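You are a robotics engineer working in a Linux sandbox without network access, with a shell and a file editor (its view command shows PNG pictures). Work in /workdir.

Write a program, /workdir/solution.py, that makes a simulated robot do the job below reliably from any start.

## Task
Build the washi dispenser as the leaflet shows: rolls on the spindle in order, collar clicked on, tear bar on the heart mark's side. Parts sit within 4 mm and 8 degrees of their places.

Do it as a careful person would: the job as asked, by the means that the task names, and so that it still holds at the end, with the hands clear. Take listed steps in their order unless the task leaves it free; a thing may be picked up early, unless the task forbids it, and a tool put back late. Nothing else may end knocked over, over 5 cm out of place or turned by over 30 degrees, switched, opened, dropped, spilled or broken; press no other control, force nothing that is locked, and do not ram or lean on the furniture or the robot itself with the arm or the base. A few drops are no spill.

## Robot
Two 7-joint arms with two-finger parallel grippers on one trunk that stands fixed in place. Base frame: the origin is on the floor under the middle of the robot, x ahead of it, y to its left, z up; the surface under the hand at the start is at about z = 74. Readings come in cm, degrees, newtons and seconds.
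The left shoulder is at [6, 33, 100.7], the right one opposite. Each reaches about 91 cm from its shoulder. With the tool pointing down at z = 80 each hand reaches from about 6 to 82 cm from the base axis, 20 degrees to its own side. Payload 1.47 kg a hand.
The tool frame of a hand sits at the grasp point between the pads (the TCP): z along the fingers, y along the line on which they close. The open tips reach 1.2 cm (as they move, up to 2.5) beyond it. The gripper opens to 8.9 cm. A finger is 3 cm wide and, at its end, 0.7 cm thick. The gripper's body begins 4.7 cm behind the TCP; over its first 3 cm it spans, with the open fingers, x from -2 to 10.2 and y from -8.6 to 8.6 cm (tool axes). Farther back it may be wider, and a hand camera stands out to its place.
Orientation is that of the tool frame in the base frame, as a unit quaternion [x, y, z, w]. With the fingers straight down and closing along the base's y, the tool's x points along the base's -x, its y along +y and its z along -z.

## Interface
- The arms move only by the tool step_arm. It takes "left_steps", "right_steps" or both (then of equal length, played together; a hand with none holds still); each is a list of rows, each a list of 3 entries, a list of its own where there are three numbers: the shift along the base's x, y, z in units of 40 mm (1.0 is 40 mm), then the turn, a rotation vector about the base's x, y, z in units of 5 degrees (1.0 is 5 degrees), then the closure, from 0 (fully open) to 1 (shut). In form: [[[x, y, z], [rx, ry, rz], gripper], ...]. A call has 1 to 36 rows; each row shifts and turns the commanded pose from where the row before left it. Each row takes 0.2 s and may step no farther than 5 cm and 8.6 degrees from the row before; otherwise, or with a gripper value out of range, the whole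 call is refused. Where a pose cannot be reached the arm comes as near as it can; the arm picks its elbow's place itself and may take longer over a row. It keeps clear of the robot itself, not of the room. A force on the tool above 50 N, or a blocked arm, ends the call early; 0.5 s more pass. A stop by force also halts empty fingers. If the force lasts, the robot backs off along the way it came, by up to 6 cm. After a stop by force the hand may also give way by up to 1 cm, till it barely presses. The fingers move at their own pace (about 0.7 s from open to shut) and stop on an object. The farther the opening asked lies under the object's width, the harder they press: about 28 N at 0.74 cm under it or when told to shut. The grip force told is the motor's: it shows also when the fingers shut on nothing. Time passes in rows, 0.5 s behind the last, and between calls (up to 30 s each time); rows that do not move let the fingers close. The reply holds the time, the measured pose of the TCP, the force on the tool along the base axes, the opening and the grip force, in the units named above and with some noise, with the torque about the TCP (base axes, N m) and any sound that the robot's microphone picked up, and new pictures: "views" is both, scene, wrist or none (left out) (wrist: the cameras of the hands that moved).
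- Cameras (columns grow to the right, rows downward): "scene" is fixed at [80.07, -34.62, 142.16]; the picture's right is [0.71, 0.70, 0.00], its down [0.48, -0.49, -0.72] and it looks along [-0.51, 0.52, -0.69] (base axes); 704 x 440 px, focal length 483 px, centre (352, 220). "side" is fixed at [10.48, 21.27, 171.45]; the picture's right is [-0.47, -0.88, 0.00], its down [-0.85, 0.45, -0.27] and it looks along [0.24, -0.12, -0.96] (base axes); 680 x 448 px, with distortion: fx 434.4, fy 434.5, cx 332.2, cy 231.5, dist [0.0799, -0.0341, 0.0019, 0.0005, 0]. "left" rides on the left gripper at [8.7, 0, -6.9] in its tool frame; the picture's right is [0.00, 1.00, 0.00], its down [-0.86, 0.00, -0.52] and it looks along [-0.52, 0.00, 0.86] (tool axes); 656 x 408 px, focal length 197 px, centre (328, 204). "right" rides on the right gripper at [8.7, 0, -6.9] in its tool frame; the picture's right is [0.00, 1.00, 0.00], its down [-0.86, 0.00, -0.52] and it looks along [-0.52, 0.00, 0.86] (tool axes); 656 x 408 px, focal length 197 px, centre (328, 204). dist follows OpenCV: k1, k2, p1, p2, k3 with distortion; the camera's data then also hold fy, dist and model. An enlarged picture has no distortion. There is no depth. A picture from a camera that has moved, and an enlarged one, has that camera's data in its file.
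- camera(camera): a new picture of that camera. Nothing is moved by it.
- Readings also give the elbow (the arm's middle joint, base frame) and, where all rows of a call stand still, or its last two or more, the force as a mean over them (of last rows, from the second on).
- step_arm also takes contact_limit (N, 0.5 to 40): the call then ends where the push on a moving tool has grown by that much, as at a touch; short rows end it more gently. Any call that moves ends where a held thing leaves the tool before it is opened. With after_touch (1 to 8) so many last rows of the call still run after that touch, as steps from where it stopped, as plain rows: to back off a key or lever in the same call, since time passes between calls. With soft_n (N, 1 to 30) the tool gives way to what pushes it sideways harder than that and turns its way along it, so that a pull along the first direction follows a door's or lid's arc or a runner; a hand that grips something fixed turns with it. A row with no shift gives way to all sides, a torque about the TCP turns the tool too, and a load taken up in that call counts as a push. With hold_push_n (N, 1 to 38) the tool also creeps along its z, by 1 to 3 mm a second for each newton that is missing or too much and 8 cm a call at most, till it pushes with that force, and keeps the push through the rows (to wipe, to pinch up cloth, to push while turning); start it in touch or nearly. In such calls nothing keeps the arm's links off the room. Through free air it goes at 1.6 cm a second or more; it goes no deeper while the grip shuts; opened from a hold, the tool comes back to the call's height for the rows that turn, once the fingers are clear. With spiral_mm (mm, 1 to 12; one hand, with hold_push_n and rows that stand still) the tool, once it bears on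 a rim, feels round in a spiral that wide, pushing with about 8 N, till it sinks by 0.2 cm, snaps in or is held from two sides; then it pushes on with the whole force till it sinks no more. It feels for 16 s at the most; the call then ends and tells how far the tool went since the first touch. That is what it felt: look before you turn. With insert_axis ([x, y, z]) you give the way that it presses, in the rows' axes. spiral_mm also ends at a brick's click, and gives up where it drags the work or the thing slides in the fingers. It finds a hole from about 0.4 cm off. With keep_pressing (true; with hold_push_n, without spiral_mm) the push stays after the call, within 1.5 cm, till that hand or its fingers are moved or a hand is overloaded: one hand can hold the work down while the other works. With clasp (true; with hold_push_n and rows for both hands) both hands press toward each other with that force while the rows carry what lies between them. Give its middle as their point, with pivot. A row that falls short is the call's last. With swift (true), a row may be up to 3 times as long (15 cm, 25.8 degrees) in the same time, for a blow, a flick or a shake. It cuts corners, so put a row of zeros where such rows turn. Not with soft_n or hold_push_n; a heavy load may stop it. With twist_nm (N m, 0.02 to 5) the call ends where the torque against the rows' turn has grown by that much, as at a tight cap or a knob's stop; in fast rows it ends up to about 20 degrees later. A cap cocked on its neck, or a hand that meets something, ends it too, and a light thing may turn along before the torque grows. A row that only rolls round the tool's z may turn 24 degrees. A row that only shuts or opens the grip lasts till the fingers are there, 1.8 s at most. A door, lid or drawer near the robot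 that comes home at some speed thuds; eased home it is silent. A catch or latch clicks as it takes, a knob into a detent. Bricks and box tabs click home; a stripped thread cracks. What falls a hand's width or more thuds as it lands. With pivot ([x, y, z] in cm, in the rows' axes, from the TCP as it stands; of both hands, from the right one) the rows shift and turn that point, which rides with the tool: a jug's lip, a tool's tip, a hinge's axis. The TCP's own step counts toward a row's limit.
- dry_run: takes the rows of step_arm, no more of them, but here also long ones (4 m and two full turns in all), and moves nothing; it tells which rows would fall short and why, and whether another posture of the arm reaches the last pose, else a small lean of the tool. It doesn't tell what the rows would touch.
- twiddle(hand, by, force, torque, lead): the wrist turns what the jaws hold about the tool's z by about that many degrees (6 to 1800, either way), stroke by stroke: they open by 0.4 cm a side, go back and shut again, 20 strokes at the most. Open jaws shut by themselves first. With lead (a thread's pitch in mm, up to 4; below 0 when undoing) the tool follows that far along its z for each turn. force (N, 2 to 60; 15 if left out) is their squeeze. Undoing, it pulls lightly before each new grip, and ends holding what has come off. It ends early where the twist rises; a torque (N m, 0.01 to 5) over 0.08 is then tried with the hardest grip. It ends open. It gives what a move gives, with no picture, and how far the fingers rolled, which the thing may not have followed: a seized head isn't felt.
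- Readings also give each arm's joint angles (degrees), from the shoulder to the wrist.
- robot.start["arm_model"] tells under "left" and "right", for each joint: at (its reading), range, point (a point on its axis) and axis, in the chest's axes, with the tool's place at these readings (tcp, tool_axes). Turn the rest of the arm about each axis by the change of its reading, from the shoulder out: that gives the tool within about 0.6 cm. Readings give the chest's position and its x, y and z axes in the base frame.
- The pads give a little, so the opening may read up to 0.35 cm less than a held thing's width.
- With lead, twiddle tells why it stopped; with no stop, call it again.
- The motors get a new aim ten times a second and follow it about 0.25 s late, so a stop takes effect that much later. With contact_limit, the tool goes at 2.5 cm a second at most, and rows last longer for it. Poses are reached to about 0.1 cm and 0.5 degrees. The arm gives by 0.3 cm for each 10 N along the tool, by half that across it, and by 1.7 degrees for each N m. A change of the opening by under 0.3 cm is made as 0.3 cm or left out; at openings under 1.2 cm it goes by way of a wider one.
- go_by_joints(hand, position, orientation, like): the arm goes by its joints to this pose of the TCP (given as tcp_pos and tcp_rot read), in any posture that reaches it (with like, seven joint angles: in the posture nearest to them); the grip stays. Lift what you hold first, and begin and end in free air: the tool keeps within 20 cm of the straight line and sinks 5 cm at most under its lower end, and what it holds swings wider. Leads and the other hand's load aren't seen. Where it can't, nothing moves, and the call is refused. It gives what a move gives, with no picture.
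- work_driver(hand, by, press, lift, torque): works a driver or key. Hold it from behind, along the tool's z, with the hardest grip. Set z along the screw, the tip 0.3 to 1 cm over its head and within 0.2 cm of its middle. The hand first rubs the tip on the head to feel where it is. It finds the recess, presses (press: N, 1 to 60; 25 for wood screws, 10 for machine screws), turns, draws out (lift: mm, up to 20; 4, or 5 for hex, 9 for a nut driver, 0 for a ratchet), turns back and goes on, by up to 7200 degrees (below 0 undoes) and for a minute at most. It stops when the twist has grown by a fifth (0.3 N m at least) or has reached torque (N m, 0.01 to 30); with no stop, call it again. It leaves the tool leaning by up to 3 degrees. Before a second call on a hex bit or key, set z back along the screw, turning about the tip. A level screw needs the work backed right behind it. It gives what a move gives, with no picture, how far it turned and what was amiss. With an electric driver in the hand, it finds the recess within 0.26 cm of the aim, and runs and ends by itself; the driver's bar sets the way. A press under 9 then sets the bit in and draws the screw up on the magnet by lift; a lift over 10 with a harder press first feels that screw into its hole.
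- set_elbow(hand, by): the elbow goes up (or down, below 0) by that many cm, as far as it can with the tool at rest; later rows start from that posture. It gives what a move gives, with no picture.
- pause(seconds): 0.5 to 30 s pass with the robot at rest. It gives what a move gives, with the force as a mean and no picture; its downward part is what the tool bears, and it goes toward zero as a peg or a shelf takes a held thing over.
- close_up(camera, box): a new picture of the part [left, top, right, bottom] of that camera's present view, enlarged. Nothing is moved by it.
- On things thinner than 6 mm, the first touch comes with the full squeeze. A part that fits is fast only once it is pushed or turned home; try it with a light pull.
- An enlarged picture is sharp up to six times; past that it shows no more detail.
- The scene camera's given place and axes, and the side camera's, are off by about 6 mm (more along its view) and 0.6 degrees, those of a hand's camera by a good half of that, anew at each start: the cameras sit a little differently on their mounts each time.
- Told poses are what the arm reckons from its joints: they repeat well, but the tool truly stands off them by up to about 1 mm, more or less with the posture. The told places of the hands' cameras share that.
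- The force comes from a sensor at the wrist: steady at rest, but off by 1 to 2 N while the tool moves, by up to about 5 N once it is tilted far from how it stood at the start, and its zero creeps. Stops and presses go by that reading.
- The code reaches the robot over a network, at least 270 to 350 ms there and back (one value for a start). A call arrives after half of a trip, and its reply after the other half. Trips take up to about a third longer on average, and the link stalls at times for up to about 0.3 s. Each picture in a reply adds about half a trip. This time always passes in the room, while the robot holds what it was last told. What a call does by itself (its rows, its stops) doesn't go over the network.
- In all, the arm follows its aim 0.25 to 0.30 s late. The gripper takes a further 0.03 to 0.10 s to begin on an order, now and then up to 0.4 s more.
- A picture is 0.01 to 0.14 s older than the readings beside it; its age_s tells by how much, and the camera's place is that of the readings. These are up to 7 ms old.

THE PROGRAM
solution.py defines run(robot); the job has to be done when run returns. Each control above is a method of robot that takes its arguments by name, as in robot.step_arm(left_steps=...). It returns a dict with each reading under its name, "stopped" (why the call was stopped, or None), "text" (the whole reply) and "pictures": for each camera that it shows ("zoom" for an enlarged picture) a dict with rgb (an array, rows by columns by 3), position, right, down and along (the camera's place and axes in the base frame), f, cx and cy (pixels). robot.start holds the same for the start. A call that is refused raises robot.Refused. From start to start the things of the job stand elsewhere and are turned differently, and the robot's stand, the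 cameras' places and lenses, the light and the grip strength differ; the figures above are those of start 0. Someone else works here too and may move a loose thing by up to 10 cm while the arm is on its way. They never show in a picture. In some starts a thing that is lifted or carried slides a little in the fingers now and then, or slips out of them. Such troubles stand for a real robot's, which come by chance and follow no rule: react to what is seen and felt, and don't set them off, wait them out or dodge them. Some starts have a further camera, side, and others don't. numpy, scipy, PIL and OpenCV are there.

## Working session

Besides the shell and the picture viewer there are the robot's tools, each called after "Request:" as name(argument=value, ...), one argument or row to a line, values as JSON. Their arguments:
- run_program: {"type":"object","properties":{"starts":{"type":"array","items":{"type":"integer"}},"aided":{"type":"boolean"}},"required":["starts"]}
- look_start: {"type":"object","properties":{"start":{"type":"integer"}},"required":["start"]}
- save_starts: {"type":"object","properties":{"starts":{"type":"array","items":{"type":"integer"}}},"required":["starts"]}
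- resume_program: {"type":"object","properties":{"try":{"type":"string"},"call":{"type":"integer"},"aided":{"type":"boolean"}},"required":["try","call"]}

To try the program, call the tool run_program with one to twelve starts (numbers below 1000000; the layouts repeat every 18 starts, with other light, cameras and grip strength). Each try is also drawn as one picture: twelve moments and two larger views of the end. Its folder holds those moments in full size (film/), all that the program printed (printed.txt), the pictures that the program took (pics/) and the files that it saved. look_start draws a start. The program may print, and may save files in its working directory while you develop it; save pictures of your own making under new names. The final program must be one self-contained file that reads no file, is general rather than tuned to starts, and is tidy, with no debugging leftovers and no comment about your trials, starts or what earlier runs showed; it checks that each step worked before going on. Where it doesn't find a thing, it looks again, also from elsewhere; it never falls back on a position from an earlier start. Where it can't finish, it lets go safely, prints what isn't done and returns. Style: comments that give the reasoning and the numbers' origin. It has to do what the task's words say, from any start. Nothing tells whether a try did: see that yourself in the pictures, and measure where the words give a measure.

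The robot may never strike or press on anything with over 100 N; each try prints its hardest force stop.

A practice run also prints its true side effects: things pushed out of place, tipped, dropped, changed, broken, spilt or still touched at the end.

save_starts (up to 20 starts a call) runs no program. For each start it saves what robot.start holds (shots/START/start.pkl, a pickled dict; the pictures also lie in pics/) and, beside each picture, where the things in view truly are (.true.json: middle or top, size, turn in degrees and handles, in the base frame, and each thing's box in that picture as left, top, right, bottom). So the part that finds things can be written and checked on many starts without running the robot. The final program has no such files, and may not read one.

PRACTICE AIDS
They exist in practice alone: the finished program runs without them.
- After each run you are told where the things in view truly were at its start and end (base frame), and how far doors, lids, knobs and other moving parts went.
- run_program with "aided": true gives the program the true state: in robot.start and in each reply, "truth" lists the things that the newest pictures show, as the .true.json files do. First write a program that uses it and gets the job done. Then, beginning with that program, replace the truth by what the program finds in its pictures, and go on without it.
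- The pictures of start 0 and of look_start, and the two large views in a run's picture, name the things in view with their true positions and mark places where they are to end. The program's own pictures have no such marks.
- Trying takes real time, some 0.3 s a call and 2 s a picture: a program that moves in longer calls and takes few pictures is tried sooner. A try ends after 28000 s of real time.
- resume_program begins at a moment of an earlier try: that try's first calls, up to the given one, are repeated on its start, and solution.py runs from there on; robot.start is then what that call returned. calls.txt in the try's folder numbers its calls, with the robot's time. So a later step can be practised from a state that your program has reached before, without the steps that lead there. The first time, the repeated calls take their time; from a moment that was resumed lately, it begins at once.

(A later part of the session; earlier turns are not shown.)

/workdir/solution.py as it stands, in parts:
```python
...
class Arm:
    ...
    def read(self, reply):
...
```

Request:
run_program(
  starts=[503,504,505,506,507,508,509,510,511,512,513,514],
)

```text
start 503: the program ran to its end; ended at 775 s after 398 calls; force stops 0; side effects: none; picture: runs/038_start503/film.png
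truly, at the start (base frame, cm): dispenser cheek middle [40.2, 26.4, 78.7], turned -90.0 degrees; dispenser cheek middle [46.2, 26.4, 78.7], turned -90.0 degrees; tear bar middle [55.7, 26.0, 76.5], turned -90.0 degrees; roll spindle middle [59.4, 32.8, 76.7], turned -123.0 degrees; washi roll middle [35.8, -19.4, 75.8], turned -57.0 degrees; washi roll middle [45.9, -14.6, 75.8], turned -54.0 degrees; washi roll middle [38.4, -9.0, 75.8], turned -59.0 degrees; washi roll middle [54.7, 5.9, 75.8], turned 80.0 degrees; washi roll middle [53.5, -3.6, 75.8], turned 104.0 degrees; spindle collar middle [60.5, -8.2, 75.6], turned -132.0 degrees; dispenser base middle [44.2, 7.0, 76.0], turned -90.0 degrees; dispenser kit board middle [49.2, 7.0, 75.4], turned -90.0 degrees; folded teal t-shirt middle [68.2, -33.4, 77.0], turned -89.0 degrees; folded teal t-shirt middle [68.8, -32.9, 75.0], turned -91.0 degrees
truly, at the end (base frame, cm): dispenser cheek middle [44.3, 12.5, 79.0], turned 0.0 degrees; dispenser cheek middle [44.3, 1.4, 79.0], turned 0.0 degrees; tear bar middle [41.3, 7.0, 80.3], turned -90.0 degrees; roll spindle middle [45.7, 6.9, 81.0], turned -180.0 degrees; washi roll middle [45.7, 10.1, 81.0], turned 0.0 degrees; washi roll middle [45.7, 8.4, 81.0], turned 0.0 degrees; washi roll middle [45.7, 6.8, 81.0], turned 0.0 degrees; washi roll middle [45.7, 5.3, 81.0], turned 180.0 degrees; washi roll middle [45.7, 3.8, 81.0], turned -180.0 degrees; spindle collar middle [45.7, 2.4, 81.0], turned 180.0 degrees; dispenser base middle [44.2, 7.0, 76.0], turned -90.0 degrees
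the left hand was stopped 0.2 cm short
The dispenser is built.

start 504: the program ran to its end; ended at 892 s after 432 calls; force stops 0; side effects: none; picture: runs/038_start504/film.png
truly, at the start (base frame, cm): dispenser cheek middle [30.2, 31.4, 78.7], turned -90.0 degrees; dispenser cheek middle [36.2, 31.4, 78.7], turned -90.0 degrees; tear bar middle [45.7, 31.0, 76.5], turned -90.0 degrees; roll spindle middle [47.1, 18.9, 76.7], turned -54.0 degrees; washi roll middle [27.4, -0.7, 75.8], turned 68.0 degrees; washi roll middle [41.9, -12.3, 75.8], turned 45.0 degrees; washi roll middle [54.1, 17.2, 75.8], turned -68.0 degrees; washi roll middle [51.7, -11.3, 75.8], turned 38.0 degrees; washi roll middle [29.5, -14.0, 75.8], turned 162.0 degrees; spindle collar middle [53.6, 0.7, 75.6], turned 45.0 degrees; dispenser base middle [34.2, 12.0, 76.0], turned -90.0 degrees; folded teal t-shirt middle [58.2, -28.4, 77.0], turned -89.0 degrees; dispenser kit board middle [39.2, 12.0, 75.4], turned -90.0 degrees; folded teal t-shirt middle [58.8, -27.8, 75.0], turned -91.0 degrees; dispenser leaflet middle [71.3, 11.2, 87.3], turned -86.0 degrees
truly, at the end (base frame, cm): dispenser cheek middle [34.3, 17.6, 79.0], turned 0.0 degrees; dispenser cheek middle [34.3, 6.4, 79.0], turned 0.0 degrees; tear bar middle [31.2, 11.9, 80.3], turned -90.0 degrees; roll spindle middle [35.6, 12.0, 81.0], turned 0.0 degrees; washi roll middle [35.6, 15.1, 81.0], turned 180.0 degrees; washi roll middle [35.6, 13.6, 81.0], turned 180.0 degrees; washi roll middle [35.6, 11.8, 81.0], turned 0.0 degrees; washi roll middle [35.6, 10.3, 81.0], turned 0.0 degrees; washi roll middle [35.6, 8.8, 81.0], turned 180.0 degrees; spindle collar middle [35.6, 7.5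, 81.0], turned 0.0 degrees; dispenser base middle [34.2, 12.0, 76.0], turned -90.0 degrees; dispenser kit board middle [39.2, 12.0, 75.4], turned -90.0 degrees; folded teal t-shirt middle [58.2, -28.4, 77.0], turned -89.0 degrees; folded teal t-shirt middle [58.8, -27.8, 75.0], turned -91.0 degrees
the spindle has left the fingers
The dispenser is built.

start 505: the program ran to its end; ended at 793 s after 403 calls; force stops 0; side effects: none; picture: runs/038_start505/film.png
truly, at the start (base frame, cm): dispenser cheek middle [45.2, 21.4, 78.7], turned -90.0 degrees; dispenser cheek middle [51.2, 21.4, 78.7], turned -90.0 degrees; tear bar middle [60.7, 21.0, 76.5], turned -90.0 degrees; roll spindle middle [76.7, -17.4, 75.6], turned -140.0 degrees; washi roll middle [62.5, -19.9, 75.8], turned 98.0 degrees; washi roll middle [46.0, -11.4, 75.8], turned -104.0 degrees; washi roll middle [65.9, 1.9, 75.8], turned 8.0 degrees; washi roll middle [58.8, 1.7, 75.8], turned -7.0 degrees; washi roll middle [39.9, 5.5, 75.8], turned 29.0 degrees; spindle collar middle [46.5, -24.1, 75.6], turned 116.0 degrees; dispenser base middle [49.2, 2.0, 76.0], turned -90.0 degrees; dispenser kit board middle [54.2, 2.0, 75.4], turned -90.0 degrees
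truly, at the end (base frame, cm): dispenser cheek middle [49.3, 7.5, 79.0], turned 0.0 degrees; dispenser cheek middle [49.3, -3.6, 79.0], turned 0.0 degrees; tear bar middle [46.2, 2.0, 80.3], turned -90.0 degrees; roll spindle middle [50.6, 2.0, 81.0], turned 0.0 degrees; washi roll middle [50.6, 5.2, 81.0], turned 0.0 degrees; washi roll middle [50.6, 3.5, 81.0], turned -180.0 degrees; washi roll middle [50.6, 1.9, 81.0], turned 0.0 degrees; washi roll middle [50.6, 0.4, 81.0], turned 0.0 degrees; washi roll middle [50.7, -1.1, 81.0], turned 0.0 degrees; spindle collar middle [50.7, -2.5, 81.0], turned 0.0 degrees
The dispenser is built.

start 506: the program ran to its end; ended at 769 s after 382 calls; force stops 0; side effects: none; picture: runs/038_start506/film.png
truly, at the start (base frame, cm): dispenser cheek middle [40.2, 16.4, 78.7], turned -90.0 degrees; dispenser cheek middle [46.2, 16.4, 78.7], turned -90.0 degrees; tear bar middle [55.7, 16.0, 76.5], turned -90.0 degrees; roll spindle middle [48.7, 9.2, 77.2], turned 141.0 degrees; washi roll middle [33.3, -13.4, 75.5], turned 127.0 degrees; washi roll middle [55.4, -26.3, 75.8], turned 124.0 degrees; washi roll middle [64.7, 0.2, 75.6], turned 50.0 degrees; washi roll middle [63.0, -15.7, 75.8], turned 82.0 degrees; washi roll middle [55.9, 0.7, 75.8], turned 136.0 degrees; spindle collar middle [53.4, -6.8, 75.6], turned -81.0 degrees; dispenser base middle [44.2, -3.0, 76.0], turned -90.0 degrees; dispenser kit board middle [49.2, -3.0, 75.4], turned -90.0 degrees
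truly, at the end (base frame, cm): dispenser cheek middle [44.3, 2.5, 79.0], turned 0.0 degrees; dispenser cheek middle [44.3, -8.6, 79.0], turned 0.0 degrees; tear bar middle [41.1, -3.0, 80.3], turned -90.0 degrees; roll spindle middle [45.5, -2.9, 81.0], turned 0.0 degrees; washi roll middle [45.6, 0.2, 81.0], turned 180.0 degrees; washi roll middle [45.5, -1.6, 81.0], turned -180.0 degrees; washi roll middle [45.5, -3.1, 81.0], turned 0.0 degrees; washi roll middle [45.5, -4.6, 81.0], turned 0.0 degrees; washi roll middle [45.5, -6.1, 81.0], turned -180.0 degrees; spindle collar middle [45.5, -7.4, 81.0], turned 180.0 degrees
The dispenser is built.

start 507: the program ran to its end; ended at 732 s after 369 calls; force stops 0; side effects: none; picture: runs/038_start507/film.png
truly, at the start (base frame, cm): dispenser cheek middle [45.2, 16.4, 78.7], turned -90.0 degrees; dispenser cheek middle [51.2, 16.4, 78.7], turned -90.0 degrees; tear bar middle [60.7, 16.0, 76.5], turned -90.0 degrees; roll spindle middle [69.8, -24.9, 80.5], turned -163.0 degrees; washi roll middle [38.6, -31.4, 75.3], turned -53.0 degrees; washi roll middle [48.5, -25.0, 75.8], turned -29.0 degrees; washi roll middle [47.7, -17.4, 75.8], turned 119.0 degrees; washi roll middle [56.5, -19.5, 75.8], turned 124.0 degrees; washi roll middle [38.0, -10.2, 75.4], turned 151.0 degrees; spindle collar middle [61.4, -0.6, 75.6], turned -23.0 degrees; dispenser base middle [49.2, -3.0, 76.0], turned -90.0 degrees; dispenser kit board middle [54.2, -3.0, 75.4], turned -90.0 degrees
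truly, at the end (base frame, cm): dispenser cheek middle [49.3, 2.6, 79.0], turned 0.0 degrees; dispenser cheek middle [49.3, -8.5, 79.0], turned 0.0 degrees; tear bar middle [46.2, -3.0, 80.3], turned -89.0 degrees; roll spindle middle [50.6, -2.9, 81.0], turned -180.0 degrees; washi roll middle [50.5, 0.2, 81.0], turned 0.0 degrees; washi roll middle [50.5, -1.5, 81.0], turned -180.0 degrees; washi roll middle [50.6, -3.0, 81.0], turned 0.0 degrees; washi roll middle [50.6, -4.5, 81.0], turned -180.0 degrees; washi roll middle [50.6, -6.1, 81.0], turned 0.0 degrees; spindle collar middle [50.6, -7.4, 81.0], turned -180.0 degrees
The dispenser is built.

start 508: the program ran to its end; ended at 755 s after 375 calls; force stops 0; side effects: none; picture: runs/038_start508/film.png
truly, at the start (base frame, cm): dispenser cheek middle [30.2, 21.4, 78.7], turned -90.0 degrees; dispenser cheek middle [36.2, 21.4, 78.7], turned -90.0 degrees; tear bar middle [45.7, 21.0, 76.5], turned -90.0 degrees; roll spindle middle [41.2, 5.4, 76.7], turned 6.0 degrees; washi roll middle [27.9, -25.9, 75.8], turned 40.0 degrees; washi roll middle [36.0, -19.7, 75.8], turned 47.0 degrees; washi roll middle [52.3, -9.3, 75.8], turned 104.0 degrees; washi roll middle [32.7, -9.3, 75.8], turned 76.0 degrees; washi roll middle [23.7, -7.4, 75.7], turned -8.0 degrees; spindle collar middle [44.5, 5.5, 75.6], turned 20.0 degrees; dispenser kit board middle [39.2, 2.0, 75.4], turned -90.0 degrees; dispenser base middle [34.2, 2.0, 76.0], turned -90.0 degrees; dispenser leaflet middle [71.1, 7.2, 87.3], turned -100.0 degrees; folded teal t-shirt middle [58.2, -38.4, 77.0], turned -89.0 degrees; yellow t-shirt middle [61.3, 43.3, 77.7], its own corners (two of the hem, then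 the upper outer ends) [[62.8, 38.5, 74.5], [56.8, 40.2, 74.6], [52.6, 43.1, 74.5], [62.6, 46.8, 74.6]], the middle of its top edge [56.8, 41.5, 79.1], 18% lying open; t-shirt basket middle [60.2, 43.0, 77.2], turned 0.0 degrees
truly, at the end (base frame, cm): dispenser cheek middle [34.4, 7.5, 79.0], turned 0.0 degrees; dispenser cheek middle [34.4, -3.6, 79.0], turned 0.0 degrees; tear bar middle [31.3, 1.9, 80.3], turned -90.0 degrees; roll spindle middle [35.7, 1.9, 81.0], turned 0.0 degrees; washi roll middle [35.7, 5.0, 81.0], turned 0.0 degrees; washi roll middle [35.7, 3.3, 81.0], turned -180.0 degrees; washi roll middle [35.7, 1.8, 81.0], turned -180.0 degrees; washi roll middle [35.7, 0.2, 81.0], turned -180.0 degrees; washi roll middle [35.7, -1.3, 81.0], turned 0.0 degrees; spindle collar middle [35.7, -2.6, 81.0], turned 0.0 degrees; folded teal t-shirt middle [58.2, -38.4, 77.0], turned -89.0 degrees; folded teal t-shirt middle [58.8, -37.8, 75.0], turned -91.0 degrees; yellow t-shirt middle [61.3, 43.3, 77.7], its own corners (two of the hem, then the upper outer ends) [[62.8, 38.5, 74.5], [56.8, 40.2, 74.6], [52.6, 43.1, 74.5], [62.6, 46.8, 74.6]], the middle of its top edge [56.8, 41.5, 79.1], 18% lying open
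The dispenser is built.

start 509: the program ran to its end; ended at 758 s after 380 calls; force stops 0; side effects: none; picture: runs/038_start509/film.png
truly, at the start (base frame, cm): dispenser cheek middle [30.2, 21.4, 78.7], turned -90.0 degrees; dispenser cheek middle [36.2, 21.4, 78.7], turned -90.0 degrees; tear bar middle [45.7, 21.0, 76.5], turned -90.0 degrees; roll spindle middle [41.1, 16.6, 76.7], turned 176.0 degrees; washi roll middle [52.4, -18.2, 75.8], turned -170.0 degrees; washi roll middle [31.9, -22.7, 75.8], turned -17.0 degrees; washi roll middle [45.6, 2.4, 75.8], turned 179.0 degrees; washi roll middle [55.0, -11.2, 75.5], turned -24.0 degrees; washi roll middle [39.5, -10.1, 75.8], turned 78.0 degrees; spindle collar middle [26.2, -10.2, 75.6], turned -23.0 degrees; dispenser kit board middle [39.2, 2.0, 75.4], turned -90.0 degrees; dispenser base middle [34.2, 2.0, 76.0], turned -90.0 degrees; folded teal t-shirt middle [58.2, -38.4, 77.0], turned -89.0 degrees; folded teal t-shirt middle [58.8, -37.8, 75.0], turned -91.0 degrees; yellow t-shirt middle [61.3, 43.3, 77.7], its own corners (two of the hem, then the upper outer ends) [[62.8, 38.5, 74.5], [56.8, 40.2, 74.6], [52.6, 43.1, 74.5], [62.6, 46.8, 74.6]], the middle of its top edge [56.8, 41.5, 79.1], 18% lying open; t-shirt basket middle [60.2, 43.0, 77.2], turned 0.0 degrees
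truly, at the end (base frame, cm): dispenser cheek middle [34.3, 7.5, 79.0], turned 0.0 degrees; dispenser cheek middle [34.3, -3.6, 79.0], turned 0.0 degrees; tear bar middle [31.2, 2.0, 80.3], turned -90.0 degrees; roll spindle middle [35.6, 2.1, 81.0], turned -180.0 degrees; washi roll middle [35.6, 5.2, 81.0], turned -180.0 degrees; washi roll middle [35.6, 3.5, 81.0], turned 0.0 degrees; washi roll middle [35.6, 2.0, 81.0], turned -180.0 degrees; washi roll middle [35.6, 0.4, 81.0], turned 0.0 degrees; washi roll middle [35.6, -1.1, 81.0], turned -180.0 degrees; spindle collar middle [35.6, -2.5, 81.0], turned 0.0 degrees; folded teal t-shirt middle [58.2, -38.4, 77.0], turned -89.0 degrees; folded teal t-shirt middle [58.8, -37.8, 75.0], turned -91.0 degrees; yellow t-shirt middle [61.3, 43.3, 77.7], its own corners (two of the hem, then the upper outer ends) [[62.8, 38.5, 74.5], [56.8, 40.2, 74.6], [52.6, 43.1, 74.5], [62.6, 46.8, 74.6]], the middle of its top edge [56.8, 41.5, 79.1], 18% lying open
The dispenser is built.

start 510: the program ran to its end; ended at 784 s after 374 calls; force stops 0; side effects: none; picture: runs/038_start510/film.png
truly, at the start (base frame, cm): dispenser cheek middle [35.2, 16.4, 78.7], turned -90.0 degrees; dispenser cheek middle [41.2, 16.4, 78.7], turned -90.0 degrees; tear bar middle [50.7, 16.0, 76.5], turned -90.0 degrees; roll spindle middle [57.1, -3.9, 76.5], turned -96.0 degrees; washi roll middle [31.2, -24.7, 75.8], turned 103.0 degrees; washi roll middle [52.9, -26.4, 75.8], turned -42.0 degrees; washi roll middle [28.4, -2.9, 75.5], turned 41.0 degrees; washi roll middle [55.5, -16.9, 75.8], turned 7.0 degrees; washi roll middle [48.3, -14.7, 75.8], turned -40.0 degrees; spindle collar middle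 [30.1, 7.1, 75.6], turned 143.0 degrees; dispenser base middle [39.2, -3.0, 76.0], turned -90.0 degrees; dispenser kit board middle [44.2, -3.0, 75.4], turned -90.0 degrees; folded teal t-shirt middle [63.2, -43.4, 77.0], turned -89.0 degrees; dispenser leaflet middle [77.3, -1.5, 87.3], turned -97.0 degrees; folded teal t-shirt middle [63.8, -42.8, 75.0], turned -91.0 degrees; yellow t-shirt middle [66.3, 38.3, 77.7], its own corners (two of the hem, then the upper outer ends) [[67.8, 33.5, 74.5], [61.8, 35.2, 74.6], [57.6, 38.1, 74.5], [67.6, 41.8, 74.6]], the middle of its top edge [61.8, 36.5, 79.1], 18% lying open
truly, at the end (base frame, cm): dispenser cheek middle [39.3, 2.5, 79.0], turned 0.0 degrees; dispenser cheek middle [39.3, -8.6, 79.0], turned 0.0 degrees; tear bar middle [36.2, -3.0, 80.3], turned -90.0 degrees; roll spindle middle [40.6, -2.9, 81.0], turned 0.0 degrees; washi roll middle [40.6, 0.2, 81.0], turned 180.0 degrees; washi roll middle [40.6, -1.6, 81.0], turned 180.0 degrees; washi roll middle [40.6, -3.1, 81.0], turned 180.0 degrees; washi roll middle [40.6, -4.6, 81.0], turned 0.0 degrees; washi roll middle [40.6, -6.1, 81.0], turned 179.0 degrees; spindle collar middle [40.6, -7.4, 81.0], turned 0.0 degrees
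The dispenser is built.

start 511: the program ran to its end; ended at 764 s after 371 calls; force stops 0; side effects: none; picture: runs/038_start511/film.png
truly, at the start (base frame, cm): dispenser cheek middle [30.2, 16.4, 78.7], turned -90.0 degrees; dispenser cheek middle [36.2, 16.4, 78.7], turned -90.0 degrees; tear bar middle [45.7, 16.0, 76.5], turned -90.0 degrees; roll spindle middle [44.1, -3.5, 76.7], turned -41.0 degrees; washi roll middle [28.0, -28.3, 75.8], turned -4.0 degrees; washi roll middle [52.8, -15.0, 75.8], turned -93.0 degrees; washi roll middle [38.4, -27.1, 75.8], turned -134.0 degrees; washi roll middle [25.3, 0.7, 75.8], turned -80.0 degrees; washi roll middle [45.2, -17.0, 75.8], turned 130.0 degrees; spindle collar middle [23.9, -17.6, 75.5], turned -77.0 degrees; dispenser kit board middle [39.2, -3.0, 75.4], turned -90.0 degrees; dispenser base middle [34.2, -3.0, 76.0], turned -90.0 degrees; dispenser leaflet middle [73.4, -3.9, 87.3], turned -86.0 degrees; yellow t-shirt middle [61.3, 38.3, 77.7], its own corners (two of the hem, then the upper outer ends) [[62.8, 33.5, 74.5], [56.8, 35.2, 74.6], [52.6, 38.1, 74.5], [62.6, 41.8, 74.6]], the middle of its top edge [56.8, 36.5, 79.1], 18% lying open; folded teal t-shirt middle [58.2, -43.4, 77.0], turned -89.0 degrees; t-shirt basket middle [60.2, 38.0, 77.2], turned 0.0 degrees
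truly, at the end (base frame, cm): dispenser cheek middle [34.3, 2.5, 79.0], turned 0.0 degrees; dispenser cheek middle [34.3, -8.6, 79.0], turned 0.0 degrees; tear bar middle [31.3, -3.0, 80.3], turned -90.0 degrees; roll spindle middle [35.6, -2.9, 81.0], turned 0.0 degrees; washi roll middle [35.6, 0.2, 81.0], turned 0.0 degrees; washi roll middle [35.6, -1.5, 81.0], turned -180.0 degrees; washi roll middle [35.6, -3.0, 81.0], turned 180.0 degrees; washi roll middle [35.6, -4.6, 81.0], turned -180.0 degrees; washi roll middle [35.6, -6.1, 81.0], turned 0.0 degrees; spindle collar middle [35.6, -7.4, 81.0], turned -180.0 degrees; folded teal t-shirt middle [58.2, -43.4, 77.0], turned -89.0 degrees; yellow t-shirt middle [61.3, 38.3, 77.7], its own corners (two of the hem, then the upper outer ends) [[62.8, 33.5, 74.5], [56.8, 35.2, 74.6], [52.6, 38.1, 74.5], [62.6, 41.8, 74.6]], the middle of its top edge [56.8, 36.5, 79.1], 18% lying open; t-shirt basket middle [60.2, 38.0, 77.2], turned 0.0 degrees; folded teal t-shirt middle [58.8, -42.8, 75.0], turned -91.0 degrees
The dispenser is built.

start 512: the program ran to its end; ended at 732 s after 378 calls; force stops 0; side effects: none; picture: runs/038_start512/film.png
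truly, at the start (base frame, cm): dispenser cheek middle [30.2, 26.4, 78.7], turned -90.0 degrees; dispenser cheek middle [36.2, 26.4, 78.7], turned -90.0 degrees; tear bar middle [45.7, 26.0, 76.5], turned -90.0 degrees; roll spindle middle [58.8, 26.8, 75.6], turned 8.0 degrees; washi roll middle [37.0, -14.6, 75.8], turned 60.0 degrees; washi roll middle [52.4, -14.5, 75.8], turned 177.0 degrees; washi roll middle [27.0, -18.7, 75.8], turned 120.0 degrees; washi roll middle [30.7, -4.6, 75.8], turned 152.0 degrees; washi roll middle [48.4, 6.7, 75.8], turned 15.0 degrees; spindle collar middle [48.8, -4.9, 75.6], turned 110.0 degrees; dispenser base middle [34.2, 7.0, 76.0], turned -90.0 degrees; dispenser kit board middle [39.2, 7.0, 75.4], turned -90.0 degrees
truly, at the end (base frame, cm): dispenser cheek middle [34.3, 12.6, 79.0], turned 0.0 degrees; dispenser cheek middle [34.3, 1.5, 79.0], turned 0.0 degrees; tear bar middle [31.2, 7.0, 80.3], turned -90.0 degrees; roll spindle middle [35.7, 7.0, 81.0], turned 0.0 degrees; washi roll middle [35.7, 10.2, 81.0], turned -180.0 degrees; washi roll middle [35.7, 8.4, 81.0], turned -180.0 degrees; washi roll middle [35.7, 6.9, 81.0], turned -180.0 degrees; washi roll middle [35.7, 5.3, 81.0], turned -180.0 degrees; washi roll middle [35.7, 3.8, 81.0], turned 0.0 degrees; spindle collar middle [35.7, 2.5, 81.0], turned -180.0 degrees; folded teal t-shirt middle [58.2, -33.4, 77.0], turned -89.0 degrees; dispenser base middle [34.2, 7.0, 76.0], turned -90.0 degrees; dispenser kit board middle [39.2, 7.0, 75.4], turned -90.0 degrees; folded teal t-shirt middle [58.8, -32.8, 75.0], turned -91.0 degrees
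The dispenser is built.

start 513: the program ran to its end; ended at 749 s after 375 calls; force stops 0; side effects: none; picture: runs/038_start513/film.png
truly, at the start (base frame, cm): dispenser cheek middle [40.2, 26.4, 78.7], turned -90.0 degrees; dispenser cheek middle [46.2, 26.4, 78.7], turned -90.0 degrees; tear bar middle [55.7, 26.0, 76.5], turned -90.0 degrees; roll spindle middle [55.9, 15.4, 76.7], turned -105.0 degrees; washi roll middle [37.2, -19.2, 75.8], turned -38.0 degrees; washi roll middle [63.9, -5.2, 75.8], turned -71.0 degrees; washi roll middle [34.4, 9.0, 75.8], turned 129.0 degrees; washi roll middle [34.3, -8.9, 75.8], turned -175.0 degrees; washi roll middle [56.6, 7.3, 75.8], turned 176.0 degrees; spindle collar middle [53.2, -8.9, 75.6], turned -112.0 degrees; dispenser base middle [44.2, 7.0, 76.0], turned -90.0 degrees; dispenser kit board middle [49.2, 7.0, 75.4], turned -90.0 degrees; yellow t-shirt middle [71.3, 48.3, 77.7], its own corners (two of the hem, then the upper outer ends) [[72.8, 43.5, 74.5], [66.8, 45.2, 74.6], [62.6, 48.1, 74.5], [72.6, 51.8, 74.6]], the middle of its top edge [66.8, 46.5, 79.1], 18% lying open; t-shirt basket middle [70.2, 48.0, 77.2], turned 0.0 degrees; folded teal t-shirt middle [68.2, -33.4, 77.0], turned -89.0 degrees; folded teal t-shirt middle [68.8, -32.8, 75.0], turned -91.0 degrees
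truly, at the end (base frame, cm): dispenser cheek middle [44.3, 12.5, 79.0], turned 0.0 degrees; dispenser cheek middle [44.3, 1.5, 79.0], turned 0.0 degrees; tear bar middle [41.2, 7.0, 80.3], turned -90.0 degrees; roll spindle middle [45.7, 6.9, 81.0], turned -180.0 degrees; washi roll middle [45.7, 10.1, 81.0], turned 0.0 degrees; washi roll middle [45.7, 8.3, 81.0], turned 0.0 degrees; washi roll middle [45.7, 6.8, 81.0], turned 0.0 degrees; washi roll middle [45.7, 5.3, 81.0], turned -180.0 degrees; washi roll middle [45.7, 3.8, 81.0], turned -180.0 degrees; spindle collar middle [45.7, 2.4, 81.0], turned 0.0 degrees; dispenser base middle [44.2, 7.0, 76.0], turned -90.0 degrees
The dispenser is built.

start 514: the program ran to its end; ended at 772 s after 374 calls; force stops 0; side effects: none; picture: runs/038_start514/film.png
truly, at the start (base frame, cm): dispenser cheek middle [30.2, 16.4, 78.7], turned -90.0 degrees; dispenser cheek middle [36.2, 16.4, 78.7], turned -90.0 degrees; tear bar middle [45.7, 16.0, 76.5], turned -90.0 degrees; roll spindle middle [45.8, -18.4, 76.7], turned 173.0 degrees; washi roll middle [39.0, -17.6, 75.8], turned 38.0 degrees; washi roll middle [52.9, -21.5, 75.8], turned 12.0 degrees; washi roll middle [34.4, -26.0, 75.8], turned 73.0 degrees; washi roll middle [25.6, -13.3, 75.8], turned 0.0 degrees; washi roll middle [24.9, -6.2, 75.8], turned 107.0 degrees; spindle collar middle [46.1, 2.5, 75.6], turned -149.0 degrees; dispenser kit board middle [39.2, -3.0, 75.4], turned -90.0 degrees; dispenser base middle [34.2, -3.0, 76.0], turned -90.0 degrees; yellow t-shirt middle [61.3, 38.3, 77.7], its own corners (two of the hem, then the upper outer ends) [[62.8, 33.5, 74.5], [56.8, 35.2, 74.6], [52.6, 38.1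, 74.5], [62.6, 41.8, 74.6]], the middle of its top edge [56.8, 36.5, 79.1], 18% lying open; t-shirt basket middle [60.2, 38.0, 77.2], turned 0.0 degrees; dispenser leaflet middle [72.5, -4.9, 87.3], turned -102.0 degrees; folded teal t-shirt middle [58.2, -43.4, 77.0], turned -89.0 degrees
truly, at the end (base frame, cm): dispenser cheek middle [34.3, 2.6, 79.0], turned 0.0 degrees; dispenser cheek middle [34.3, -8.6, 79.0], turned 0.0 degrees; tear bar middle [31.2, -3.1, 80.3], turned -90.0 degrees; roll spindle middle [35.6, -2.9, 81.0], turned 180.0 degrees; washi roll middle [35.6, 0.3, 81.0], turned 0.0 degrees; washi roll middle [35.6, -1.4, 81.0], turned 0.0 degrees; washi roll middle [35.6, -2.9, 81.0], turned 0.0 degrees; washi roll middle [35.6, -4.5, 81.0], turned 179.0 degrees; washi roll middle [35.6, -6.0, 81.0], turned 180.0 degrees; spindle collar middle [35.6, -7.4, 81.0], turned 180.0 degrees; folded teal t-shirt middle [58.2, -43.4, 77.0], turned -89.0 degrees; yellow t-shirt middle [61.3, 38.3, 77.7], its own corners (two of the hem, then the upper outer ends) [[62.8, 33.5, 74.5], [56.8, 35.2, 74.6], [52.6, 38.1, 74.5], [62.6, 41.8, 74.6]], the middle of its top edge [56.8, 36.5, 79.1], 18% lying open; t-shirt basket middle [60.2, 38.0, 77.2], turned 0.0 degrees; folded teal t-shirt middle [58.8, -42.8, 75.0], turned -91.0 degrees
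The dispenser is built.
```

View /workdir/runs/038_start504/film.png

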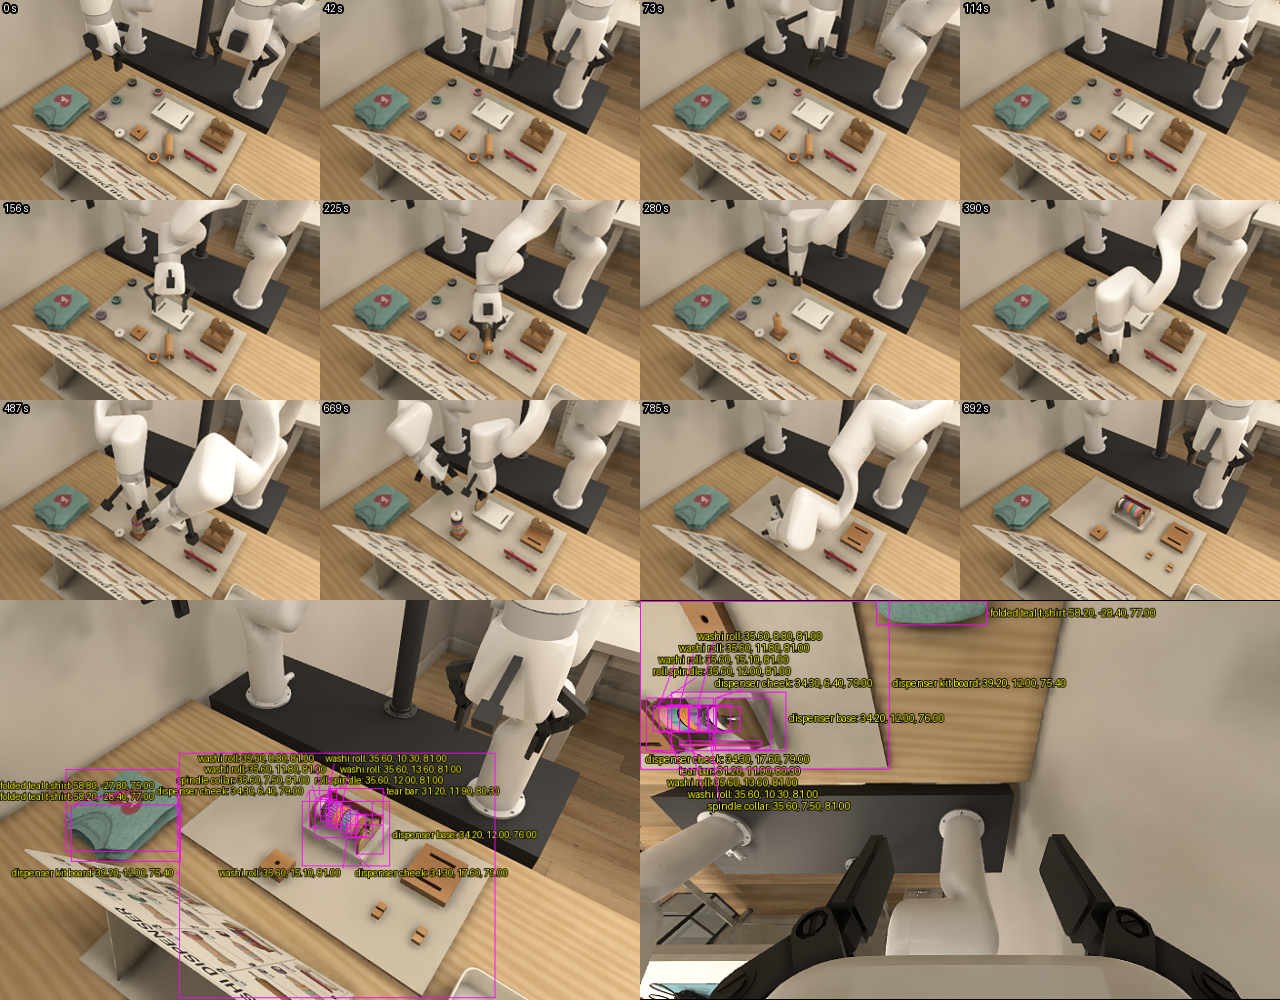

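```bash
cd /workdir; grep -n -iE "stop" runs/038_start503/calls.txt | head -8 | cut -c1-160; awk '{t[NR]=$0} END{for(i=1;i<=NR;i++) if (t[i]~/close_up/ && t[i+1]~/close_up/ && t[i+2]~/close_up/ && t[i+3]~/close_up/ && t[i-1]!~/close_up/) print t[i]}' runs/038_start503/calls.txt; awk '{t[NR]=$0} END{for(i=1;i<=NR;i++) if (t[i]~/close_up/ && t[i+1]~/close_up/ && t[i+2]~/close_up/ && t[i+3]~/close_up/ && t[i-1]!~/close_up/) print "504:",t[i]}' runs/038_start504/calls.txt
```

```text
27 58.2 s close_up
181 355.3 s close_up
504: 27 70.8 s close_up
504: 81 186.7 s close_up
```

```bash
cd /workdir && md5sum solution.py && wc -l solution.py && python -c "import ast;ast.parse(open('solution.py').read());print('parses')" && grep -nE "open\(|pickle|imwrite|\.save\(|truth|np\.load|json" solution.py | head
```

```text
b59e049a8e934b97331cefbb03ccbc95  solution.py
2213 solution.py
parses
```

Request:
run_program(
  starts=[515,516,517,518,519,520],
)

```text
start 515: the program ran to its end; ended at 770 s after 383 calls; force stops 0; side effects: none; picture: runs/039_start515/film.png
truly, at the start (base frame, cm): dispenser cheek middle [30.2, 31.4, 78.7], turned -90.0 degrees; dispenser cheek middle [36.2, 31.4, 78.7], turned -90.0 degrees; tear bar middle [45.7, 31.0, 76.5], turned -90.0 degrees; roll spindle middle [45.3, 20.2, 76.7], turned 87.0 degrees; washi roll middle [34.3, -12.3, 75.8], turned -14.0 degrees; washi roll middle [54.6, -8.1, 75.7], turned -46.0 degrees; washi roll middle [42.0, -15.4, 75.8], turned 46.0 degrees; washi roll middle [24.9, -5.6, 75.8], turned 175.0 degrees; washi roll middle [39.6, 0.4, 75.8], turned 125.0 degrees; spindle collar middle [25.8, 10.4, 75.6], turned 3.0 degrees; dispenser base middle [34.2, 12.0, 76.0], turned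 -90.0 degrees; dispenser kit board middle [39.2, 12.0, 75.4], turned -90.0 degrees; yellow t-shirt middle [61.3, 53.3, 77.7], its own corners (two of the hem, then the upper outer ends) [[62.8, 48.5, 74.5], [56.8, 50.2, 74.6], [52.6, 53.1, 74.5], [62.6, 56.8, 74.6]], the middle of its top edge [56.8, 51.5, 79.1], 18% lying open; folded teal t-shirt middle [58.2, -28.4, 77.0], turned -89.0 degrees; t-shirt basket middle [60.2, 53.0, 77.2], turned 0.0 degrees; folded teal t-shirt middle [58.8, -27.8, 75.0], turned -91.0 degrees
truly, at the end (base frame, cm): dispenser cheek middle [34.3, 17.6, 79.0], turned 0.0 degrees; dispenser cheek middle [34.3, 6.4, 79.0], turned 0.0 degrees; tear bar middle [31.2, 12.0, 80.3], turned -90.0 degrees; roll spindle middle [35.6, 12.0, 81.0], turned -180.0 degrees; washi roll middle [35.6, 15.2, 81.0], turned 0.0 degrees; washi roll middle [35.6, 13.4, 81.0], turned 0.0 degrees; washi roll middle [35.7, 11.9, 81.0], turned 180.0 degrees; washi roll middle [35.6, 10.4, 81.0], turned 180.0 degrees; washi roll middle [35.6, 8.9, 81.0], turned -180.0 degrees; spindle collar middle [35.7, 7.5, 81.0], turned 0.0 degrees; dispenser base middle [34.2, 12.0, 76.0], turned -90.0 degrees; dispenser kit board middle [39.2, 12.0, 75.4], turned -90.0 degrees; folded teal t-shirt middle [58.2, -28.4, 77.0], turned -89.0 degrees; folded teal t-shirt middle [58.8, -27.8, 75.0], turned -91.0 degrees
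The dispenser is built.

start 516: the program ran to its end; ended at 822 s after 397 calls; force stops 0; side effects: none; picture: runs/039_start516/film.png
truly, at the start (base frame, cm): dispenser cheek middle [30.2, 31.4, 78.7], turned -90.0 degrees; dispenser cheek middle [36.2, 31.4, 78.7], turned -90.0 degrees; tear bar middle [45.7, 31.0, 76.5], turned -90.0 degrees; roll spindle middle [52.0, 26.5, 76.7], turned -166.0 degrees; washi roll middle [29.2, -11.5, 75.8], turned -90.0 degrees; washi roll middle [42.8, -12.4, 75.8], turned 77.0 degrees; washi roll middle [26.9, -3.4, 75.8], turned -40.0 degrees; washi roll middle [24.4, 13.1, 75.8], turned 0.0 degrees; washi roll middle [48.7, -0.6, 75.8], turned -128.0 degrees; spindle collar middle [49.6, 17.2, 75.6], turned 74.0 degrees; yellow t-shirt middle [61.4, 53.3, 77.7], its own corners (two of the hem, then the upper outer ends) [[62.8, 48.4, 74.5], [56.8, 50.2, 74.6], [52.7, 53.1, 74.5], [62.7, 56.8, 74.6]], the middle of its top edge [56.8, 51.5, 79.1], 18% lying open; t-shirt basket middle [60.2, 53.0, 77.2], turned 0.0 degrees; dispenser leaflet middle [68.9, 18.2, 87.3], turned -84.0 degrees; dispenser kit board middle [39.2, 12.0, 75.4], turned -90.0 degrees; folded teal t-shirt middle [58.2, -28.4, 77.0], turned -89.0 degrees; dispenser base middle [34.2, 12.0, 76.0], turned -90.0 degrees
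truly, at the end (base frame, cm): dispenser cheek middle [34.3, 17.5, 79.0], turned 0.0 degrees; dispenser cheek middle [34.3, 6.4, 79.0], turned 0.0 degrees; tear bar middle [31.2, 11.9, 80.3], turned -90.0 degrees; roll spindle middle [35.6, 11.8, 81.0], turned -180.0 degrees; washi roll middle [35.6, 14.9, 81.0], turned 0.0 degrees; washi roll middle [35.6, 13.4, 81.0], turned -180.0 degrees; washi roll middle [35.6, 11.6, 81.0], turned 0.0 degrees; washi roll middle [35.6, 10.1, 81.0], turned 0.0 degrees; washi roll middle [35.6, 8.6, 81.0], turned 0.0 degrees; spindle collar middle [35.6, 7.3, 81.0], turned -180.0 degrees; dispenser base middle [34.2, 11.9, 76.0], turned -90.0 degrees; dispenser kit board middle [39.2, 12.0, 75.4], turned -90.0 degrees; folded teal t-shirt middle [58.2, -28.4, 77.0], turned -89.0 degrees; folded teal t-shirt middle [58.8, -27.9, 75.0], turned -91.0 degrees
The dispenser is built.

start 517: the program ran to its end; ended at 809 s after 390 calls; force stops 0; side effects: none; picture: runs/039_start517/film.png
truly, at the start (base frame, cm): dispenser cheek middle [30.2, 11.4, 78.7], turned -90.0 degrees; dispenser cheek middle [36.2, 11.4, 78.7], turned -90.0 degrees; tear bar middle [45.7, 11.0, 76.5], turned -90.0 degrees; roll spindle middle [36.3, -28.6, 76.7], turned -68.0 degrees; washi roll middle [25.4, -23.5, 75.8], turned 119.0 degrees; washi roll middle [23.8, -12.6, 75.7], turned -127.0 degrees; washi roll middle [44.6, -21.5, 75.8], turned -38.0 degrees; washi roll middle [24.5, 4.3, 75.8], turned 51.0 degrees; washi roll middle [52.7, -22.5, 75.8], turned -101.0 degrees; spindle collar middle [48.9, -6.7, 75.6], turned -33.0 degrees; folded teal t-shirt middle [58.2, -48.4, 77.0], turned -89.0 degrees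; folded teal t-shirt middle [58.8, -47.8, 75.0], turned -91.0 degrees; dispenser base middle [34.2, -8.0, 76.0], turned -90.0 degrees; dispenser kit board middle [39.2, -8.0, 75.4], turned -90.0 degrees; dispenser leaflet middle [72.4, -10.3, 87.3], turned -91.0 degrees; yellow t-shirt middle [61.3, 33.3, 77.7], its own corners (two of the hem, then the upper outer ends) [[62.8, 28.5, 74.5], [56.8, 30.2, 74.6], [52.6, 33.1, 74.5], [62.6, 36.8, 74.6]], the middle of its top edge [56.8, 31.5, 79.1], 18% lying open
truly, at the end (base frame, cm): dispenser cheek middle [34.3, -2.5, 79.0], turned 0.0 degrees; dispenser cheek middle [34.3, -13.6, 79.0], turned 0.0 degrees; tear bar middle [31.3, -8.0, 80.3], turned -90.0 degrees; roll spindle middle [35.6, -7.9, 81.0], turned 0.0 degrees; washi roll middle [35.6, -4.8, 81.0], turned -180.0 degrees; washi roll middle [35.6, -6.3, 81.0], turned -180.0 degrees; washi roll middle [35.6, -8.0, 81.0], turned 0.0 degrees; washi roll middle [35.6, -9.6, 81.0], turned 0.0 degrees; washi roll middle [35.6, -11.1, 81.0], turned -180.0 degrees; spindle collar middle [35.6, -12.5, 81.0], turned 0.0 degrees; dispenser base middle [34.2, -8.0, 76.0], turned -90.0 degrees; yellow t-shirt middle [61.3, 33.3, 77.7], its own corners (two of the hem, then the upper outer ends) [[62.8, 28.5, 74.5], [56.8, 30.2, 74.6], [52.6, 33.1, 74.5], [62.6, 36.8, 74.6]], the middle of its top edge [56.8, 31.5, 79.1], 18% lying open; t-shirt basket middle [60.2, 33.0, 77.2], turned 0.0 degrees; dispenser kit board middle [39.2, -8.0, 75.4], turned -90.0 degrees; folded teal t-shirt middle [58.2, -48.4, 77.0], turned -89.0 degrees
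The dispenser is built.

start 518: the program ran to its end; ended at 766 s after 387 calls; force stops 0; side effects: none; picture: runs/039_start518/film.png
truly, at the start (base frame, cm): dispenser cheek middle [30.2, 31.4, 78.7], turned -90.0 degrees; dispenser cheek middle [36.2, 31.4, 78.7], turned -90.0 degrees; tear bar middle [45.7, 31.0, 76.5], turned -90.0 degrees; roll spindle middle [42.6, -11.8, 76.7], turned 47.0 degrees; washi roll middle [30.9, -0.7, 75.8], turned -97.0 degrees; washi roll middle [52.9, -6.1, 75.8], turned 172.0 degrees; washi roll middle [53.6, 0.3, 75.8], turned 85.0 degrees; washi roll middle [23.2, -3.4, 75.5], turned 81.0 degrees; washi roll middle [52.5, 21.6, 75.8], turned -151.0 degrees; spindle collar middle [42.6, -1.8, 75.6], turned 16.0 degrees; dispenser base middle [34.2, 12.0, 76.0], turned -90.0 degrees; dispenser kit board middle [39.2, 12.0, 75.4], turned -90.0 degrees; folded teal t-shirt middle [58.2, -28.4, 77.0], turned -89.0 degrees; yellow t-shirt middle [61.3, 53.3, 77.7], its own corners (two of the hem, then the upper outer ends) [[62.8, 48.5, 74.5], [56.8, 50.2, 74.6], [52.6, 53.1, 74.5], [62.6, 56.8, 74.6]], the middle of its top edge [56.8, 51.5, 79.1], 18% lying open
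truly, at the end (base frame, cm): dispenser cheek middle [34.3, 17.6, 79.0], turned 0.0 degrees; dispenser cheek middle [34.3, 6.4, 79.0], turned 0.0 degrees; tear bar middle [31.2, 11.9, 80.3], turned -90.0 degrees; roll spindle middle [35.7, 12.1, 81.0], turned -180.0 degrees; washi roll middle [35.6, 15.2, 81.0], turned 0.0 degrees; washi roll middle [35.7, 13.4, 81.0], turned -180.0 degrees; washi roll middle [35.7, 11.9, 81.0], turned -180.0 degrees; washi roll middle [35.6, 10.4, 81.0], turned 180.0 degrees; washi roll middle [35.7, 8.9, 81.0], turned 180.0 degrees; spindle collar middle [35.7, 7.6, 81.0], turned 0.0 degrees; dispenser base middle [34.2, 12.0, 76.0], turned -90.0 degrees; dispenser kit board middle [39.2, 12.0, 75.4], turned -90.0 degrees; folded teal t-shirt middle [58.2, -28.4, 77.0], turned -89.0 degrees; folded teal t-shirt middle [58.8, -27.8, 75.0], turned -91.0 degrees
The dispenser is built.

start 519: the program ran to its end; ended at 748 s after 374 calls; force stops 0; side effects: none; picture: runs/039_start519/film.png
truly, at the start (base frame, cm): dispenser cheek middle [45.2, 16.4, 78.7], turned -90.0 degrees; dispenser cheek middle [51.2, 16.4, 78.7], turned -90.0 degrees; tear bar middle [60.7, 16.0, 76.5], turned -90.0 degrees; roll spindle middle [58.9, 4.7, 76.7], turned 55.0 degrees; washi roll middle [42.0, -24.6, 75.8], turned 89.0 degrees; washi roll middle [55.7, -20.1, 75.8], turned 62.0 degrees; washi roll middle [65.8, -24.1, 75.8], turned 142.0 degrees; washi roll middle [44.3, -14.2, 75.8], turned 113.0 degrees; washi roll middle [59.9, -12.3, 75.8], turned 91.0 degrees; spindle collar middle [69.9, -15.3, 75.3], turned 117.0 degrees; dispenser base middle [49.2, -3.0, 76.0], turned -90.0 degrees; dispenser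 kit board middle [54.2, -3.0, 75.4], turned -90.0 degrees; folded teal t-shirt middle [73.2, -43.4, 77.0], turned -89.0 degrees; folded teal t-shirt middle [73.8, -42.8, 75.0], turned -91.0 degrees
truly, at the end (base frame, cm): dispenser cheek middle [49.3, 2.5, 79.0], turned 0.0 degrees; dispenser cheek middle [49.3, -8.5, 79.0], turned 0.0 degrees; tear bar middle [46.2, -3.1, 80.3], turned -90.0 degrees; roll spindle middle [50.6, -3.1, 81.0], turned 0.0 degrees; washi roll middle [50.6, 0.1, 81.0], turned -180.0 degrees; washi roll middle [50.6, -1.7, 81.0], turned 1.0 degrees; washi roll middle [50.6, -3.2, 81.0], turned 1.0 degrees; washi roll middle [50.6, -4.7, 81.0], turned 0.0 degrees; washi roll middle [50.7, -6.2, 81.0], turned 0.0 degrees; spindle collar middle [50.7, -7.6, 81.0], turned -180.0 degrees
The dispenser is built.

start 520: the program ran to its end; ended at 734 s after 373 calls; force stops 0; side effects: none; picture: runs/039_start520/film.png
truly, at the start (base frame, cm): dispenser cheek middle [35.2, 21.4, 78.7], turned -90.0 degrees; dispenser cheek middle [41.2, 21.4, 78.7], turned -90.0 degrees; tear bar middle [50.7, 21.0, 76.5], turned -90.0 degrees; roll spindle middle [28.6, -22.7, 80.5], turned -100.0 degrees; washi roll middle [58.4, -10.8, 75.8], turned -101.0 degrees; washi roll middle [28.0, 3.4, 75.4], turned 89.0 degrees; washi roll middle [45.7, -19.7, 75.8], turned 10.0 degrees; washi roll middle [60.4, -3.6, 75.4], turned 79.0 degrees; washi roll middle [36.2, -22.5, 75.8], turned -174.0 degrees; spindle collar middle [50.4, 2.6, 75.6], turned 75.0 degrees; dispenser base middle [39.2, 2.0, 76.0], turned -90.0 degrees; dispenser kit board middle [44.2, 2.0, 75.4], turned -90.0 degrees; folded teal t-shirt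 middle [63.2, -38.4, 77.0], turned -89.0 degrees; dispenser leaflet middle [77.0, 7.7, 87.3], turned -98.0 degrees; folded teal t-shirt middle [63.8, -37.8, 75.0], turned -91.0 degrees
truly, at the end (base frame, cm): dispenser cheek middle [39.3, 7.5, 79.0], turned 0.0 degrees; dispenser cheek middle [39.3, -3.6, 79.0], turned 0.0 degrees; tear bar middle [36.3, 2.0, 80.3], turned -90.0 degrees; roll spindle middle [40.6, 1.9, 81.0], turned 0.0 degrees; washi roll middle [40.7, 5.0, 81.0], turned 0.0 degrees; washi roll middle [40.6, 3.5, 81.0], turned 0.0 degrees; washi roll middle [40.7, 1.7, 81.0], turned 0.0 degrees; washi roll middle [40.7, 0.2, 81.0], turned 180.0 degrees; washi roll middle [40.6, -1.3, 81.0], turned 180.0 degrees; spindle collar middle [40.6, -2.6, 81.0], turned 0.0 degrees
The dispenser is built.
```

```bash
cd /workdir && for d in runs/038_start5* runs/039_start5*; do echo "== $d"; cat $d/printed.txt; grep -iE "stopp|thud|left the tool|slip|blocked" $d/calls.txt | head -5; done; ls runs/039_start515 runs/039_start515/film; head -5 runs/039_start515/calls.txt
```

```text
== runs/038_start503
the left hand was stopped 0.2 cm short
The dispenser is built.
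== runs/038_start504
the spindle has left the fingers
The dispenser is built.
== runs/038_start505
The dispenser is built.
== runs/038_start506
The dispenser is built.
== runs/038_start507
The dispenser is built.
== runs/038_start508
The dispenser is built.
== runs/038_start509
The dispenser is built.
== runs/038_start510
The dispenser is built.
== runs/038_start511
The dispenser is built.
== runs/038_start512
The dispenser is built.
== runs/038_start513
The dispenser is built.
== runs/038_start514
The dispenser is built.
== runs/039_start515
The dispenser is built.
== runs/039_start516
The dispenser is built.
== runs/039_start517
The dispenser is built.
== runs/039_start518
The dispenser is built.
== runs/039_start519
The dispenser is built.
== runs/039_start520
The dispenser is built.
runs/039_start515:
calls.txt
film
film.png
pics
printed.txt
solution.py

runs/039_start515/film:
00_0s.png
01_28s.png
02_68s.png
03_93s.png
04_133s.png
05_173s.png
06_243s.png
07_303s.png
08_426s.png
09_535s.png
10_695s.png
11_770s.png
1 6.2 s go_by_joints
2 10.1 s go_by_joints
3 14.4 s go_by_joints
4 14.7 s close_up
5 17.3 s go_by_joints
```

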